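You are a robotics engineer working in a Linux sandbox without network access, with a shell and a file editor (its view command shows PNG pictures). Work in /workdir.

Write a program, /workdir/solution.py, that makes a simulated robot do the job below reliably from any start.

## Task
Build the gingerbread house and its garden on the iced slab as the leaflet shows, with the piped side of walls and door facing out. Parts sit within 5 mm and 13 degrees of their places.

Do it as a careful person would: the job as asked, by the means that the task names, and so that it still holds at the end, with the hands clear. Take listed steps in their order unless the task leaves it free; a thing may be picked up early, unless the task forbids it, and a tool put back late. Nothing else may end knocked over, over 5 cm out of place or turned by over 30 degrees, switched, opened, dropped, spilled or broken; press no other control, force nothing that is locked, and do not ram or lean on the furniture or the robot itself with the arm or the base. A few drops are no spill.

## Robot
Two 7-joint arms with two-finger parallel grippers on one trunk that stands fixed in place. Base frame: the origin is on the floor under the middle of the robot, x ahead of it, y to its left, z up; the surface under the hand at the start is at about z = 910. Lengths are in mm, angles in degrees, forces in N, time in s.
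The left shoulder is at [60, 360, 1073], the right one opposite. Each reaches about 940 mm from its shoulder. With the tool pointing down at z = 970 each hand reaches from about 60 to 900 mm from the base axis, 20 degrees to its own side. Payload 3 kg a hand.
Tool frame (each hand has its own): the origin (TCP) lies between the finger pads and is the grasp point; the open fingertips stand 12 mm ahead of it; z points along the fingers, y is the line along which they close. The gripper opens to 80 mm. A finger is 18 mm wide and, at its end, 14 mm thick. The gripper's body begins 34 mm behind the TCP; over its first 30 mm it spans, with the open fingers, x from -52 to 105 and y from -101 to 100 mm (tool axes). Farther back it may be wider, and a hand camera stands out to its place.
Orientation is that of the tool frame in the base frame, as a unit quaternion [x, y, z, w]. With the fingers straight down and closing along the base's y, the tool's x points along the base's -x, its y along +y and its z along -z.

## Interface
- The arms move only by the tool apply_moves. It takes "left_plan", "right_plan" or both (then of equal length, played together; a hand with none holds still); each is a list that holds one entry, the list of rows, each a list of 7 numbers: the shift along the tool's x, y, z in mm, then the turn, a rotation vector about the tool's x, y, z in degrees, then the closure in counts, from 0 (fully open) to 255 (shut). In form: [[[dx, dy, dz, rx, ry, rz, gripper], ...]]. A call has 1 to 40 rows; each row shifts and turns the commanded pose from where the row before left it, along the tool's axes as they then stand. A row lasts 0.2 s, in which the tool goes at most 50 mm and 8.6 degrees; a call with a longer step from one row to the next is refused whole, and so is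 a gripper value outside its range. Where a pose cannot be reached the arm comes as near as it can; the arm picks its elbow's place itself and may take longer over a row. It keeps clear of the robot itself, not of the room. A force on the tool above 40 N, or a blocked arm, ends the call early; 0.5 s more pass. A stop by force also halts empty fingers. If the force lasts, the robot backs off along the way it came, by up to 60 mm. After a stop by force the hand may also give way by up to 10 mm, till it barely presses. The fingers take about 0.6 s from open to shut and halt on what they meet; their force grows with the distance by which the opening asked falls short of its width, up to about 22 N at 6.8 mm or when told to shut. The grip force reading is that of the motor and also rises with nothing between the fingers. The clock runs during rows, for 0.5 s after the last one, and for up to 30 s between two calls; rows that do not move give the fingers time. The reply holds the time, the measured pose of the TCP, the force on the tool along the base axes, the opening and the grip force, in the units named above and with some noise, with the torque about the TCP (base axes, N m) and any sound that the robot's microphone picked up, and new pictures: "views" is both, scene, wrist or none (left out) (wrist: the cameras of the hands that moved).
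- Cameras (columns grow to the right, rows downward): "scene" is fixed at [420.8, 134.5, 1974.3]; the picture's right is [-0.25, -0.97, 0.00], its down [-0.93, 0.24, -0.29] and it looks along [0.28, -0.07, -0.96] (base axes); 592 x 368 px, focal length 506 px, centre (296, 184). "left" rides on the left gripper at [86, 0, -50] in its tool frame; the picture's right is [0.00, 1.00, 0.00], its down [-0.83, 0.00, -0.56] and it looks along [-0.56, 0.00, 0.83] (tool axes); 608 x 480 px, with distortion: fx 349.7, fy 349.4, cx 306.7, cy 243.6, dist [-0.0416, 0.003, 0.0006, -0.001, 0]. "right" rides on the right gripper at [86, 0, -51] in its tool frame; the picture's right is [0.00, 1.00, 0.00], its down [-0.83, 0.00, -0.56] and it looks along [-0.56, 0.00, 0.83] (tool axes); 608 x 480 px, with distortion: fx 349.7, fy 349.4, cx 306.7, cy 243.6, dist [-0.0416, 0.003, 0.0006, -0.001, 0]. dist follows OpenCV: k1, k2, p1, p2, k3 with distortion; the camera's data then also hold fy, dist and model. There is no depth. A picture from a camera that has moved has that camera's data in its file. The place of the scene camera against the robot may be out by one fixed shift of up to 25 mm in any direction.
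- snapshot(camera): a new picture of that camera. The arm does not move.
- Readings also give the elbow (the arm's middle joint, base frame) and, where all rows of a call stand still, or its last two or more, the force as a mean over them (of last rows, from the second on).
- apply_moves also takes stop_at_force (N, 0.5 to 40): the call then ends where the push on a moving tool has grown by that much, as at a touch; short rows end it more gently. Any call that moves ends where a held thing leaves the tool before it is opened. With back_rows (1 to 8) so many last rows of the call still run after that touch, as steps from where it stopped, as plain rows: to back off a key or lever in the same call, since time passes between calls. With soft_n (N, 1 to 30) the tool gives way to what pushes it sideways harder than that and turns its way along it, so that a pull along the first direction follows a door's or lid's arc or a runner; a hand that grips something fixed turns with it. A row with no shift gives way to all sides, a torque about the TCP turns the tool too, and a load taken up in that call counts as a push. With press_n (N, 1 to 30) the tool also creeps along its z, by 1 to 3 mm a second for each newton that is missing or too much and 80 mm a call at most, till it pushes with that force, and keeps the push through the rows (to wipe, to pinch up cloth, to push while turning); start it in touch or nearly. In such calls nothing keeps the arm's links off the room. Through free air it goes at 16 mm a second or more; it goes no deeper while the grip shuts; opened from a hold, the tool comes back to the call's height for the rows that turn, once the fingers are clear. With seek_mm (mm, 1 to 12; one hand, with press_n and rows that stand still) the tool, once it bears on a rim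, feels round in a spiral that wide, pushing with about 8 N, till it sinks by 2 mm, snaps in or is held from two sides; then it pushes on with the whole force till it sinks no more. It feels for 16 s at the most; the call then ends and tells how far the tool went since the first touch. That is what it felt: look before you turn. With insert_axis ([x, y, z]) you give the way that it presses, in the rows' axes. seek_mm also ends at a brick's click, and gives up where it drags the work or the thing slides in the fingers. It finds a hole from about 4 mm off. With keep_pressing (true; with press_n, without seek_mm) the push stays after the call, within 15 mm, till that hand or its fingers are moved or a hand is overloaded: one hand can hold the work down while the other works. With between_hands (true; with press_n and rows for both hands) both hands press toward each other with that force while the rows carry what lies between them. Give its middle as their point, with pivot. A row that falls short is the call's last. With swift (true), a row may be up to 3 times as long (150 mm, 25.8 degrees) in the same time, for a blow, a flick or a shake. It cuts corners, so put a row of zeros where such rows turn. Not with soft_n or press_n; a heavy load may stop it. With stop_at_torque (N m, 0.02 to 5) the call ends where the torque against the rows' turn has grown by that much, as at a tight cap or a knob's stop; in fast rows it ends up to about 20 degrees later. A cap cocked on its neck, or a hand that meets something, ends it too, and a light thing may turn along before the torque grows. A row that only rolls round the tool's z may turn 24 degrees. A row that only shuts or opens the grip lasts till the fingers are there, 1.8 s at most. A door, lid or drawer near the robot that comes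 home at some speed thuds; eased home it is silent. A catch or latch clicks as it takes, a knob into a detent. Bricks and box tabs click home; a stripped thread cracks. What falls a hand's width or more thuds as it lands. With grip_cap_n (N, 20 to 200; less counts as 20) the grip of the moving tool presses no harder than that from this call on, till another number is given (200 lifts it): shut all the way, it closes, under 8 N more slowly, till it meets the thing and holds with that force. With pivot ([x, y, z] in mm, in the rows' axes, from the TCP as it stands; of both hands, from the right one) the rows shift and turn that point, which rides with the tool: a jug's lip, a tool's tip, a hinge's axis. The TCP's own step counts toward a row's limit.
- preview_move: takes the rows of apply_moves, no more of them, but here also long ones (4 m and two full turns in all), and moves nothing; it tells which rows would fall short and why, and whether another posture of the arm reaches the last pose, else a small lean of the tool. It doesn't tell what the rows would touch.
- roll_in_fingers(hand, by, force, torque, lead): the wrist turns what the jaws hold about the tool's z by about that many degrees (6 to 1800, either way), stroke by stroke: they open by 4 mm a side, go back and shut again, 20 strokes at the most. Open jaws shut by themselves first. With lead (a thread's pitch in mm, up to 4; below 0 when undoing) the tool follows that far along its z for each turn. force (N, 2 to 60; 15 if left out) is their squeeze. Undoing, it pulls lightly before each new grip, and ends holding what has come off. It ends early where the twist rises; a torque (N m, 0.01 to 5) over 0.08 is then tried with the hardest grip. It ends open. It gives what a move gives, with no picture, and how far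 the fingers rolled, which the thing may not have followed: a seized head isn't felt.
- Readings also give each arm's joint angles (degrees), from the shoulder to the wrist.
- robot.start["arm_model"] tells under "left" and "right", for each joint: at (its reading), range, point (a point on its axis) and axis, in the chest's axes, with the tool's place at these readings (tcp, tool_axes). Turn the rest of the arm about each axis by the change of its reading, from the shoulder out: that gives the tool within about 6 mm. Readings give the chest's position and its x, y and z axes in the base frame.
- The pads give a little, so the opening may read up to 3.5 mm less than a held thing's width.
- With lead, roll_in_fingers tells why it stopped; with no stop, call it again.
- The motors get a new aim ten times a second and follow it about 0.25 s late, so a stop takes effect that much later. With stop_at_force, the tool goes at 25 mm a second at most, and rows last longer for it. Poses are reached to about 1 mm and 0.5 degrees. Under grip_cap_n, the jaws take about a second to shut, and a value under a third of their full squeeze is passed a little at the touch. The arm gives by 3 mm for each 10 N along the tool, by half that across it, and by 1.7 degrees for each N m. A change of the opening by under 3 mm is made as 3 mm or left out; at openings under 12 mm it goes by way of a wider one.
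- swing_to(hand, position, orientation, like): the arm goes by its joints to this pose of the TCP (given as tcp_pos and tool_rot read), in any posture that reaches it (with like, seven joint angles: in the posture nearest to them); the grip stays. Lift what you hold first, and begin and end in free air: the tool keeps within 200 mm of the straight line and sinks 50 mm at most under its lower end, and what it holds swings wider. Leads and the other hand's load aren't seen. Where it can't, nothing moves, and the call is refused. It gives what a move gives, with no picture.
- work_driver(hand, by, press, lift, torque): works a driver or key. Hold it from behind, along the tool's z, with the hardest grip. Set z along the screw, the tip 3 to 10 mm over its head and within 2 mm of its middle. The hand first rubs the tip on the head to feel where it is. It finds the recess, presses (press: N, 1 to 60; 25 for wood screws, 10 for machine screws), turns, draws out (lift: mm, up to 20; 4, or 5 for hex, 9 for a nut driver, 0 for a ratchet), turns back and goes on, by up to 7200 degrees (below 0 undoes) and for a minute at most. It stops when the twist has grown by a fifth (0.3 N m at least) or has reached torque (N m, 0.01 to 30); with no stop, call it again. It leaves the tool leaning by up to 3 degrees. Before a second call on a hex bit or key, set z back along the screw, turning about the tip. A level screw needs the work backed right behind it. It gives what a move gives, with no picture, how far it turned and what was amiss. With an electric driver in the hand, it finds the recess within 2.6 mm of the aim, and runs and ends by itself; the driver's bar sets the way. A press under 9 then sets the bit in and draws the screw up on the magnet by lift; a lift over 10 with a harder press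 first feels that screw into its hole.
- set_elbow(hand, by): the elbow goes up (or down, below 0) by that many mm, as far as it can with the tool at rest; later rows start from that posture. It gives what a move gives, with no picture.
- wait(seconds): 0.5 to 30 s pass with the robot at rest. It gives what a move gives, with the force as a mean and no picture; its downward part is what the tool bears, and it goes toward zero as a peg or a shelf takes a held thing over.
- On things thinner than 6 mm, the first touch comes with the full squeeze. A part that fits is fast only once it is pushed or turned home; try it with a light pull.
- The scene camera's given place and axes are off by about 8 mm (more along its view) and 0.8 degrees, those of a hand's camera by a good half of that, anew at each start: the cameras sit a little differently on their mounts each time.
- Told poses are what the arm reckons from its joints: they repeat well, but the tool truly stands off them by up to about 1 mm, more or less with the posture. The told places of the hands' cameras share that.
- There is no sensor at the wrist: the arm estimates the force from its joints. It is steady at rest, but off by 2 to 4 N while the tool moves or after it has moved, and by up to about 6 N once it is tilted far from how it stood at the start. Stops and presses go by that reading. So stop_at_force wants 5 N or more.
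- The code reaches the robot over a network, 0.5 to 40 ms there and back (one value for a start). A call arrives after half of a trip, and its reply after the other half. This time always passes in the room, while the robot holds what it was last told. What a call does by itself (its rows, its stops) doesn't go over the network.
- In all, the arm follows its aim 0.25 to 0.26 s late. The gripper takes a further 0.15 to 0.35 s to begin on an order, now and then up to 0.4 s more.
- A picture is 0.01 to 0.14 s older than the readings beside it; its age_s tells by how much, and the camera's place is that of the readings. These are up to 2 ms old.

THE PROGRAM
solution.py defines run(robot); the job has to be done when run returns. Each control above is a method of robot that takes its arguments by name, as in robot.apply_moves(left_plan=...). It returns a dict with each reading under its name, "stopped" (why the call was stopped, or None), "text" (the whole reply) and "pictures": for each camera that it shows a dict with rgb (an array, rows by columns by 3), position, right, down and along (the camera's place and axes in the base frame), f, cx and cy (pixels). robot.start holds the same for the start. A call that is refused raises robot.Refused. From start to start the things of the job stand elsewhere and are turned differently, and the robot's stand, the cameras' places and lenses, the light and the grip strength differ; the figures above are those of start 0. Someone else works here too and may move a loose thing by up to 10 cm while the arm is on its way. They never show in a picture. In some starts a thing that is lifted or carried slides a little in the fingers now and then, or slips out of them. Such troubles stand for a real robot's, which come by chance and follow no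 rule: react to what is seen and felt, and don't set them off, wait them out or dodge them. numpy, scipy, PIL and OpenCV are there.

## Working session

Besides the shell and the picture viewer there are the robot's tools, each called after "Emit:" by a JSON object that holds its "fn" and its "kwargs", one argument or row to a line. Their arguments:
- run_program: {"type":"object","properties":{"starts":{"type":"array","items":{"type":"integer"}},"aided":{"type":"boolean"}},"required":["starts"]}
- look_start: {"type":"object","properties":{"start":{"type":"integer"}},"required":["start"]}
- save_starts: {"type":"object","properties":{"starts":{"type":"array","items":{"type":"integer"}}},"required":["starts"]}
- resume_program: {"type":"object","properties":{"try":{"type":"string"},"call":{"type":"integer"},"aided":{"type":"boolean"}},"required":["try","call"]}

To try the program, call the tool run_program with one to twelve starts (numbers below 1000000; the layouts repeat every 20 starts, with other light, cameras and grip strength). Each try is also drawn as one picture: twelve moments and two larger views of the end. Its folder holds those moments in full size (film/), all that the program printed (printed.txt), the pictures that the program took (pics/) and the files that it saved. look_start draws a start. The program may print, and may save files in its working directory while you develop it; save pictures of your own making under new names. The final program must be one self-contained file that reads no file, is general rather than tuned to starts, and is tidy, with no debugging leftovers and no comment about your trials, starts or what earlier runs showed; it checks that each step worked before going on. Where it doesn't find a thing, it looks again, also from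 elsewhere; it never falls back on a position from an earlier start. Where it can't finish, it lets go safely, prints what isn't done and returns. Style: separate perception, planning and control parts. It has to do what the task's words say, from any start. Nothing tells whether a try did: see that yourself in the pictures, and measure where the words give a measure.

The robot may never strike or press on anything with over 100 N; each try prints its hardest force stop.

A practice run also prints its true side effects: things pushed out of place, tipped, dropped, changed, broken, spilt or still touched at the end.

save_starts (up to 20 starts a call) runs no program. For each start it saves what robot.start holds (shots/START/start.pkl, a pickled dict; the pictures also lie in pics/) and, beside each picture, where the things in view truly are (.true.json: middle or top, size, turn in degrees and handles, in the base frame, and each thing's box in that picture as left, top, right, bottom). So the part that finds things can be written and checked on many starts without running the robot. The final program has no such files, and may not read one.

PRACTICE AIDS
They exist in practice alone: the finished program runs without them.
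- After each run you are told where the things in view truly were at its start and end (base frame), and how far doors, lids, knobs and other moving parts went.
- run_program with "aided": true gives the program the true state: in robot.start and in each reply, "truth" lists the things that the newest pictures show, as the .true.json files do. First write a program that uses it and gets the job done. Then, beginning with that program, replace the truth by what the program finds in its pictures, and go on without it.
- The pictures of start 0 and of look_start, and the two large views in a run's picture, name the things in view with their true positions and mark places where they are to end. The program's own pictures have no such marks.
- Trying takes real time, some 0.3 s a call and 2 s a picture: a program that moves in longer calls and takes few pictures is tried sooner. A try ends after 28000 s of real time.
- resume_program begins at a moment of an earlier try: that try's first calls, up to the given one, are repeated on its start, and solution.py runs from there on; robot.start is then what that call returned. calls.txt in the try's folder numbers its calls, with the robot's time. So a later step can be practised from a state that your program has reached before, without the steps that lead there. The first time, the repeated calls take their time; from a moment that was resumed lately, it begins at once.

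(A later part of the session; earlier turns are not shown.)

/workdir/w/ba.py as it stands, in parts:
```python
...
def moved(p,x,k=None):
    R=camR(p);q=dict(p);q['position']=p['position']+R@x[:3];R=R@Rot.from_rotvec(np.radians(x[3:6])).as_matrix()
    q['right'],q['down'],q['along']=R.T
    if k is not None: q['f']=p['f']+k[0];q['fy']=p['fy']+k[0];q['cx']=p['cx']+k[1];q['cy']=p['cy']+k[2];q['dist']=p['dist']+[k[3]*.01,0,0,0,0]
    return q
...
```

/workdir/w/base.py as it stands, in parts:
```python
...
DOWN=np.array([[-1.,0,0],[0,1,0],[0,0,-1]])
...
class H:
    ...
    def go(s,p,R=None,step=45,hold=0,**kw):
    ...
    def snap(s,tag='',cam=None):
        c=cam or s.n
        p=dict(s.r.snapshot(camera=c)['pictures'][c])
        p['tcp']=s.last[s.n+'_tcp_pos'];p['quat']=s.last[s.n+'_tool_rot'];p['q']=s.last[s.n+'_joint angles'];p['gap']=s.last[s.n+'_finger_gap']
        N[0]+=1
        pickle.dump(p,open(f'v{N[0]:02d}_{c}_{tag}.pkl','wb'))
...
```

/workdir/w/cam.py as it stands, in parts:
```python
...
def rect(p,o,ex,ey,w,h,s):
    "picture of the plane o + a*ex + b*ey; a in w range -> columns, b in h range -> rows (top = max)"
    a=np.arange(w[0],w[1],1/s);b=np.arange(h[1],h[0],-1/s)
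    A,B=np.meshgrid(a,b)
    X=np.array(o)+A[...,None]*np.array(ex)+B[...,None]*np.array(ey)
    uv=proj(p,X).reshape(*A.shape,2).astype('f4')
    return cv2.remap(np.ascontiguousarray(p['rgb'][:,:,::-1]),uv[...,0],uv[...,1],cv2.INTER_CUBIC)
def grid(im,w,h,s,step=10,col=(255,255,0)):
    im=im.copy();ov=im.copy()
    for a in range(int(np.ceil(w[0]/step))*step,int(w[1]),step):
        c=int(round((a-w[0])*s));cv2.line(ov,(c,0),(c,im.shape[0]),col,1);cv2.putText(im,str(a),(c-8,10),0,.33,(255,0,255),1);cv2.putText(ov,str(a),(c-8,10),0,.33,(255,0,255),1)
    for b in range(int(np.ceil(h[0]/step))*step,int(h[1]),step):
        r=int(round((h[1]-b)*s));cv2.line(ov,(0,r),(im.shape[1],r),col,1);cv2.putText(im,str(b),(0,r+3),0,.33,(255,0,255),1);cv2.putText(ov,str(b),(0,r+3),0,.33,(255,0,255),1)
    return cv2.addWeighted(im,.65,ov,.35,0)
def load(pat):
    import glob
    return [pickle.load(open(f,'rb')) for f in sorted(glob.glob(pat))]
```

View /workdir/w/a.png

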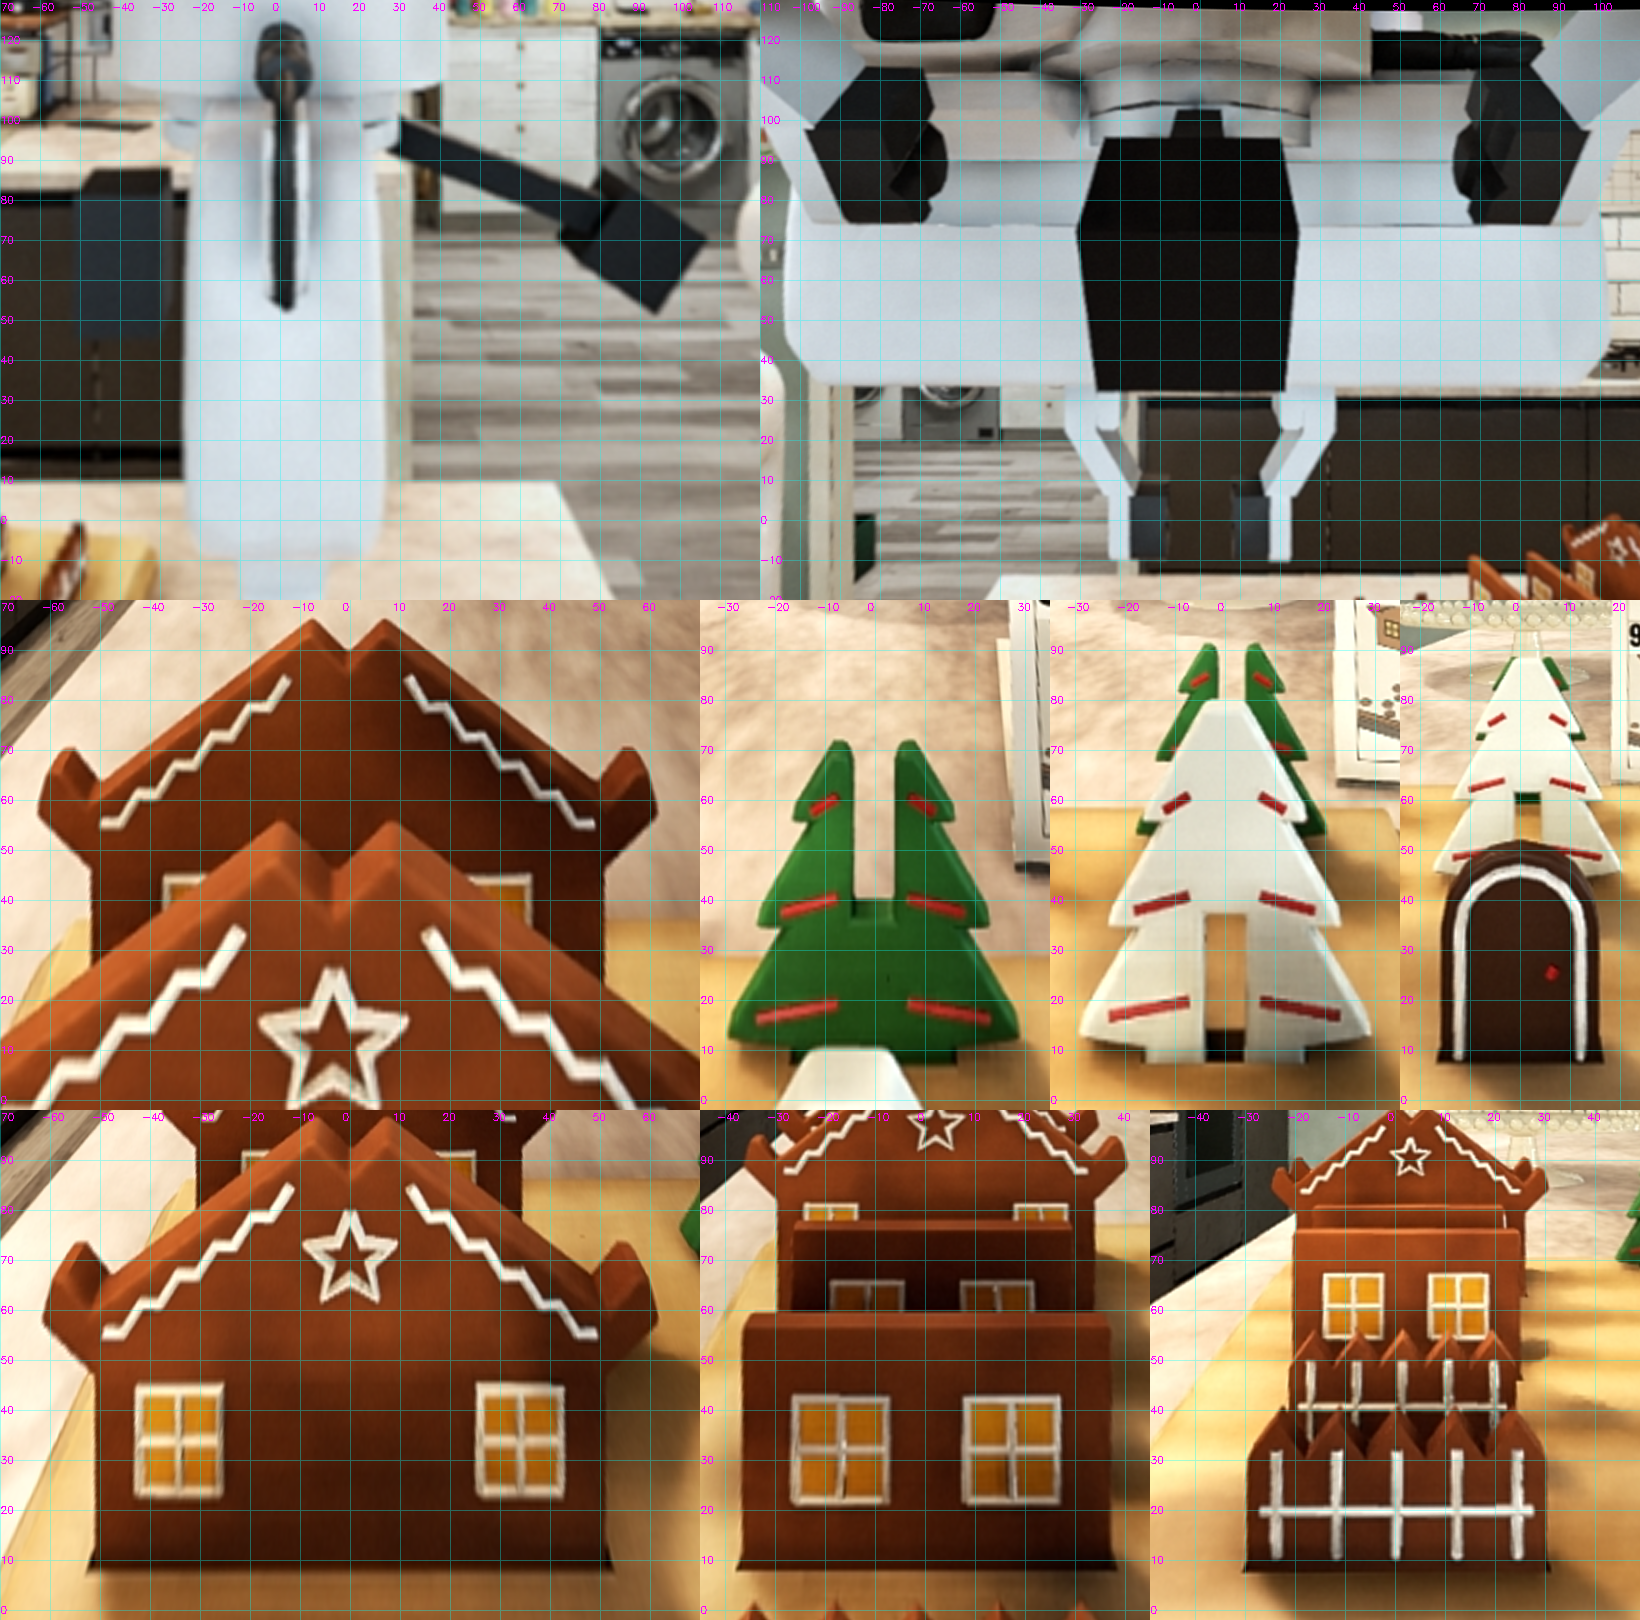

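```bash
cd /workdir; cat w/base.py > solution.py; cat >> solution.py <<'E'
def run(robot):
    L=H(robot,'left');Rr=H(robot,'right')
    def slab():
        rep=robot.snapshot(camera='scene')
        print('   slab',[(t['centre'],t['yaw']) for t in rep['truth'] if 'slab' in t['name']])
    Rr.go([450,-400,1250],DOWN)
    L.go([600,30,1100],DOWN);L.verbose=True
    x=700
    for depth in (2,4,6,8):
        L.go([x,25,960],DOWN);L.go([x,25,941],step=5,hold=3)
        L.go([x,25,939-depth],step=1,hold=3)
        L.go([x-15,25,939-depth],step=2,hold=3)
        L.go([x-30,25,939-depth],step=2,hold=3)
        L.go([x-30,25,960]);L.go([500,300,1150]);slab()
        L.go([600,30,1100],DOWN)
    L.go([560,30,1060],DOWN);L.snap('after')
    L.go([500,300,1150])
E
```

```text
(no output)
```

Emit:
{"fn": "run_program", "kwargs": {
  "starts": [10],
  "aided": true
}}

```text
start 10: the program ran to its end; ended at 72 s after 41 calls; force stops 2, the hardest at 40 N; side effects: none; picture: runs/007_start10/film.png
truly, at the start (base frame, mm): iced cake slab middle [787.0, 28.0, 919.0], turned -93.0 degrees; plain gable wall middle [831.0, 401.0, 968.0], turned -85.0 degrees; star gable wall middle [787.0, 397.0, 968.0], turned -85.0 degrees; gingerbread side wall middle [742.0, 393.0, 950.0], turned -85.0 degrees; gingerbread roof panel middle [825.0, -180.0, 944.0], turned -90.0 degrees; gingerbread fence middle [652.0, 384.0, 941.0], turned -85.0 degrees; peppermint stick middle [717.0, -175.0, 953.0], turned -90.0 degrees; gingerbread side wall middle [697.0, 389.0, 950.0], turned -85.0 degrees; gingerbread roof panel middle [825.0, -265.0, 944.0], turned -90.0 degrees; gingerbread fence middle [607.0, 380.0, 941.0], turned -85.0 degrees; peppermint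 stick middle [717.0, -225.0, 953.0], turned -90.0 degrees; wafer roll middle [573.0, -404.0, 916.0], turned 17.0 degrees; chocolate door middle [695.0, 253.0, 947.0], turned -85.0 degrees; gingerbread chimney middle [717.0, -355.0, 977.0], turned -90.0 degrees; green tree biscuit middle [844.0, 267.0, 956.0], turned -85.0 degrees; white tree biscuit middle [769.0, 260.0, 961.0], turned -85.0 degrees
truly, at the end (base frame, mm): iced cake slab middle [763.0, 28.0, 919.0], turned -94.0 degrees; plain gable wall middle [831.0, 401.0, 968.0], turned -85.0 degrees; star gable wall middle [787.0, 397.0, 968.0], turned -85.0 degrees; gingerbread side wall middle [742.0, 393.0, 950.0], turned -85.0 degrees; gingerbread roof panel middle [825.0, -180.0, 944.0], turned -90.0 degrees; gingerbread fence middle [652.0, 384.0, 941.0], turned -85.0 degrees; peppermint stick middle [717.0, -175.0, 953.0], turned -90.0 degrees; gingerbread side wall middle [697.0, 389.0, 950.0], turned -85.0 degrees; gingerbread roof panel middle [825.0, -265.0, 944.0], turned -90.0 degrees; gingerbread fence middle [607.0, 380.0, 941.0], turned -85.0 degrees; peppermint stick middle [717.0, -225.0, 953.0], turned -90.0 degrees; wafer roll middle [573.0, -404.0, 916.0], turned 17.0 degrees; chocolate door middle [695.0, 253.0, 947.0], turned -85.0 degrees; gingerbread chimney middle [717.0, -355.0, 977.0], turned -90.0 degrees; green tree biscuit middle [844.0, 267.0, 956.0], turned -85.0 degrees; white tree biscuit middle [769.0, 260.0, 961.0], turned -85.0 degrees
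3 -0.34  0.23] reach [592.97  31.43] q [14.4, 14.5, 19.3, 96.3, -5.5, 70.0, 35.2] F [-0.6, 1.0, -2.3] 80.0
left [700.  25. 960.] err [0.1 1.1 0.4] [ 0.11 -0.34  0.23] reach [641.3   27.63] q [16.0, 38.0, 15.3, 81.0, -10.9, 62.2, 33.5] F [1.9, 0.4, -0.8] 80.0
left [700.  25. 941.] err [0.2 1.1 0.3] [ 0.11 -0.46  0.23] reach [638.79  27.63] q [16.2, 39.1, 15.0, 82.1, -11.2, 59.9, 33.7] F [0.2, 0.9, 1.0] 80.0
left [700.  25. 931.] err [0.8 0.  9.4] [ 0.   -0.57  0.11] reach [637.7   27.63] q [16.3, 39.3, 15.0, 82.0, -11.3, 59.7, 33.7] F [-4.7, 2.5, 16.7] 79.5
ERR left [700.  25. 931.] [0.8 0.  9.4] None ['t: 58.3', "left joints allow a turn about the tool's z of: [260.0, -90.0]", 'stops so far: 1, the hardest at 40 N']
left [685.  25. 931.] err [7.  1.4 9.3] [ 0.   -1.15  0.23] reach [622.62  28.36] q [16.2, 37.0, 14.9, 85.9, -11.6, 57.0, 34.6] F [14.0, -0.5, 26.0] 79.8
ERR left [685.  25. 931.] [7.  1.4 9.3] None ['t: 61.5', "left joints allow a turn about the tool's z of: [260.0, -90.0]", 'stops so far: 1, the hardest at 40 N']
left [670.  25. 931.] err [10.5  0.7 10.2] [-0.23 -0.   -0.12] reach [605.78  29.3 ] q [16.2, 35.1, 15.1, 89.2, -11.2, 55.6, 35.0] F [0.1, 0.7, -0.5] 80.0
ERR left [670.  25. 931.] [10.5  0.7 10.2] stopped in row 9 (left hand): the force on the tool passed its limit at 40 N (the readings are from after the stop); the commanded pose is now the measured one ['t: 63.6', "left joints allow a turn about the tool's z of: [260.0, -90.0]", 'stops so far: 2, the hardest at 40 N', 'stopped in row 9 (left hand): the force on the tool passed its limit at 40 N (the readings are from after the stop); the commanded pose is now the measured one']
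left [670.  25. 960.] err [-0.5  0.8 -0.7] [ 0.23 -0.11  0.12] reach [609.04  29.12] q [16.2, 32.0, 15.4, 91.3, -10.8, 56.5, 35.4] F [2.2, -2.1, -1.7] 80.0
left [ 500.  300. 1150.] err [-1.  -1.  -0.4] [-0.   -0.11  0.11] reach [448.88   7.99] q [0.9, -22.2, 6.1, 130.5, 2.4, 69.7, 6.1] F [1.9, -0.1, 0.4] 80.0
   slab [([763.0, 28.0, 919.0], -94.0)]
left [ 600.   30. 1100.] err [ 0.  -1.5 -1.5] [0.23 0.   0.11] reach [592.97  31.43] q [12.9, 14.9, 21.0, 95.9, -5.8, 70.3, 35.3] F [1.4, 0.0, -1.8] 80.0
left [ 560.   30. 1060.] err [ 0.1 -0.3 -0.5] [ 0.11 -0.11  0.23] reach [546.66  33.42] q [13.0, 10.0, 21.7, 108.3, -4.3, 62.4, 36.6] F [1.7, 0.8, -0.5] 80.0
left [ 500.  300. 1150.] err [-1.  -0.7  0. ] [-0.11 -0.11  0.11] reach [455.46   7.77] q [1.1, -21.1, 5.9, 129.0, 2.3, 71.9, 6.0] F [0.3, 1.9, -1.8] 80.0
```

```bash
cd /workdir; head -32 runs/007_start10/printed.txt | cut -c1-150 | sed 's/reach.*F /F /'
```

```text
left [700.  25. 960.] err [-0.4  0.2  0.4] [0.   0.23 0.  ] F [3.8, 0.3, -1.0] 80.0
left [700.  25. 941.] err [-0.3  0.   0.2] [0. 0. 0.] F [2.5, -0.3, -1.6] 80.0
left [700.  25. 937.] err [ 0.3 -0.3  3.4] [0. 0. 0.] F [0.7, -1.5, 3.5] 79.8
left [685.  25. 937.] err [1.3 0.6 3.3] [ 0.   -0.23  0.  ] F [3.9, -1.3, 4.6] 80.0
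left [670.  25. 937.] err [1.8 0.7 3.4] [ 0.   -0.34  0.  ] F [4.3, -2.3, 5.1] 80.0
left [670.  25. 960.] err [-0.5  0.3 -0.9] [0. 0. 0.] F [0.8, -2.1, 0.1] 80.0
left [ 500.  300. 1150.] err [-0.9  1.  -0.7] [-0.23 -0.23  0.  ] F [0.8, -0.2, -2.8]
   slab [([787.0, 28.0, 919.0], -93.0)]
left [ 600.   30. 1100.] err [-0.2 -0.2  0.8] [0.11 0.11 0.  ] F [0.7, 1.5, -0.2] 8
left [700.  25. 960.] err [-0.4  1.   0.3] [0.   0.23 0.  ] F [1.1, -0.4, -1.1] 80.
left [700.  25. 941.] err [-0.1  1.1  0.2] [0. 0. 0.] F [3.2, -1.4, -0.3] 80.0
left [700.  25. 935.] err [0.1 0.4 5.3] [ 0.   -0.23  0.  ] F [3.4, -2.0, 6.8] 79.8
ERR left [700.  25. 935.] [0.1 0.4 5.3] None ['t: 24.1', "left joints allow a turn about the tool's z of: [260.0, -100.0]"]
left [685.  25. 935.] err [4.7 1.8 5.5] [ 0.   -0.57  0.  ] F [12.6, 0.5, 15.4] 79.
ERR left [685.  25. 935.] [4.7 1.8 5.5] None ['t: 27.0', "left joints allow a turn about the tool's z of: [260.0, -100.0]"]
left [670.  25. 935.] err [ 2.6 -0.3  5.5] [ 0.11 -0.34  0.69] F [15.6, 0.3, 20.3] 
ERR left [670.  25. 935.] [ 2.6 -0.3  5.5] None ['t: 30.3', "left joints allow a turn about the tool's z of: [260.0, -110.0]"]
left [670.  25. 960.] err [ -7.8  -0.6 -17.1] [-0.12  1.15 -0.57] F [2.2, -0.4, -1.
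ERR left [670.  25. 960.] [ -7.8  -0.6 -17.1] None ['t: 31.0', "left joints allow a turn about the tool's z of: [260.0, -90.0]"]
left [ 500.  300. 1150.] err [ 0.1 -0.2  0.1] [-0.23 -0.11 -0.11] F [2.4, 0.2, -0.3] 
   slab [([773.0, 27.0, 919.0], -94.0)]
left [ 600.   30. 1100.] err [-0.1 -0.9  1. ] [0.23 0.11 0.11] F [0.6, -0.3, 0.3] 8
left [700.  25. 960.] err [-0.1 -0.4  1.7] [0.   0.11 0.  ] F [1.0, 0.5, -0.8] 80.0
left [700.  25. 941.] err [0.2 0.1 1. ] [0. 0. 0.] F [0.5, -0.6, 0.2] 80.0
left [700.  25. 933.] err [ 0.3 -1.1  7.3] [ 0.   -0.23  0.  ] F [1.4, -2.1, 10.2] 
ERR left [700.  25. 933.] [ 0.3 -1.1  7.3] None ['t: 41.3', "left joints allow a turn about the tool's z of: [260.0, -100.0]"]
left [685.  25. 933.] err [6.  1.2 7.3] [ 0.   -0.8  -0.11] F [13.6, -2.1, 16.2] 7
ERR left [685.  25. 933.] [6.  1.2 7.3] None ['t: 44.2', "left joints allow a turn about the tool's z of: [260.0, -100.0]"]
left [670.  25. 933.] err [5.7 0.4 7.6] [-0.23  0.   -0.23] F [1.4, -1.7, -1.6] 80.
ERR left [670.  25. 933.] [5.7 0.4 7.6] stopped in row 12 (left hand): the force on the tool passed its limit at 40 N (the readings are from after the
left [670.  25. 960.] err [ 0.4  0.5 -1.1] [ 0.23 -0.12  0.12] F [0.0, -0.4, -2.4] 
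left [ 500.  300. 1150.] err [-1.1 -0.5  0.1] [-0.   -0.34  0.12] F [0.5, 0.3, -0.9] 
```

```bash
cd /workdir/w; python3 - <<'E'
from ba import *
s,he,k,g=pickle.load(open('ba19.pkl','rb'))
P=[moved(p,he[1]) for p in load('../runs/005_start19/v*_rb.pkl')]
L=[moved(p,he[0]) for p in load('../runs/005_start19/v*_lb.pkl')]
R=Rot.from_euler('z',-5,degrees=True).as_matrix();f=R[:,0];l=R[:,1]
o=np.array([658,-450,0.]) # chimney
def top(p,o,z,w,h,s,f=f,l=l,step=10): return grid(rect(p,[o[0],o[1],z],-l,f,w,h,s),w,h,s,step)
a=top(P[5],o,922,(-240,60),(-130,200),2.6,step=20)
R2=Rot.from_euler('z',7,degrees=True).as_matrix()
b=top(L[14],[782,317],930,(-90,210),(-270,60),2.6,R2[:,0],R2[:,1],20)
def side(p,c,ex,w,h,s): return grid(rect(p,c,ex,[0,0,1],w,h,s),w,h,s,5)
c=top(P[0],[773,-369],939,(-32,32),(-60,60),5)
d=side(P[1],[773,-369,932],f,(-15,15),(-10,50),10)
e=side(P[2],[669,-320,922],-l,(-12,12),(0,75),8)
R3=Rot.from_euler('z',-18,degrees=True).as_matrix()
g_=top(P[4],[658,-562],916.5,(-20,20),(-60,60),5,R3[:,0],R3[:,1])
r2=np.hstack([c,d,e,g_]);r1=np.hstack([a,b])
r2=np.hstack([r2,np.zeros((600,r1.shape[1]-r2.shape[1],3),'u1')])
im=P[2]['rgb'][::-1,::-1,::-1][262:342,190:270];r2[:300,1020:1320]=cv2.resize(im,(300,300),interpolation=cv2.INTER_CUBIC)
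im=P[1]['rgb'][::-1,::-1,::-1][215:295,0:80];r2[300:,1020:1320]=cv2.resize(im,(300,300),interpolation=cv2.INTER_CUBIC)
p=pickle.load(open('../runs/006_start19/v09_right_leaf.pkl','rb'));r2[:300,1320:1560]=cv2.resize(p['rgb'][262:337,372:432,::-1],(240,300),interpolation=cv2.INTER_CUBIC)
p=pickle.load(open('../runs/003_start0/v16_right.pkl','rb'));r2[300:540,1320:1560]=cv2.resize(p['rgb'][::-1,::-1,::-1][305:365,477:537],(240,240),interpolation=cv2.INTER_CUBIC)
cv2.imwrite('a.png',np.vstack([r1,r2]))
E
```

```text
(no output)
```

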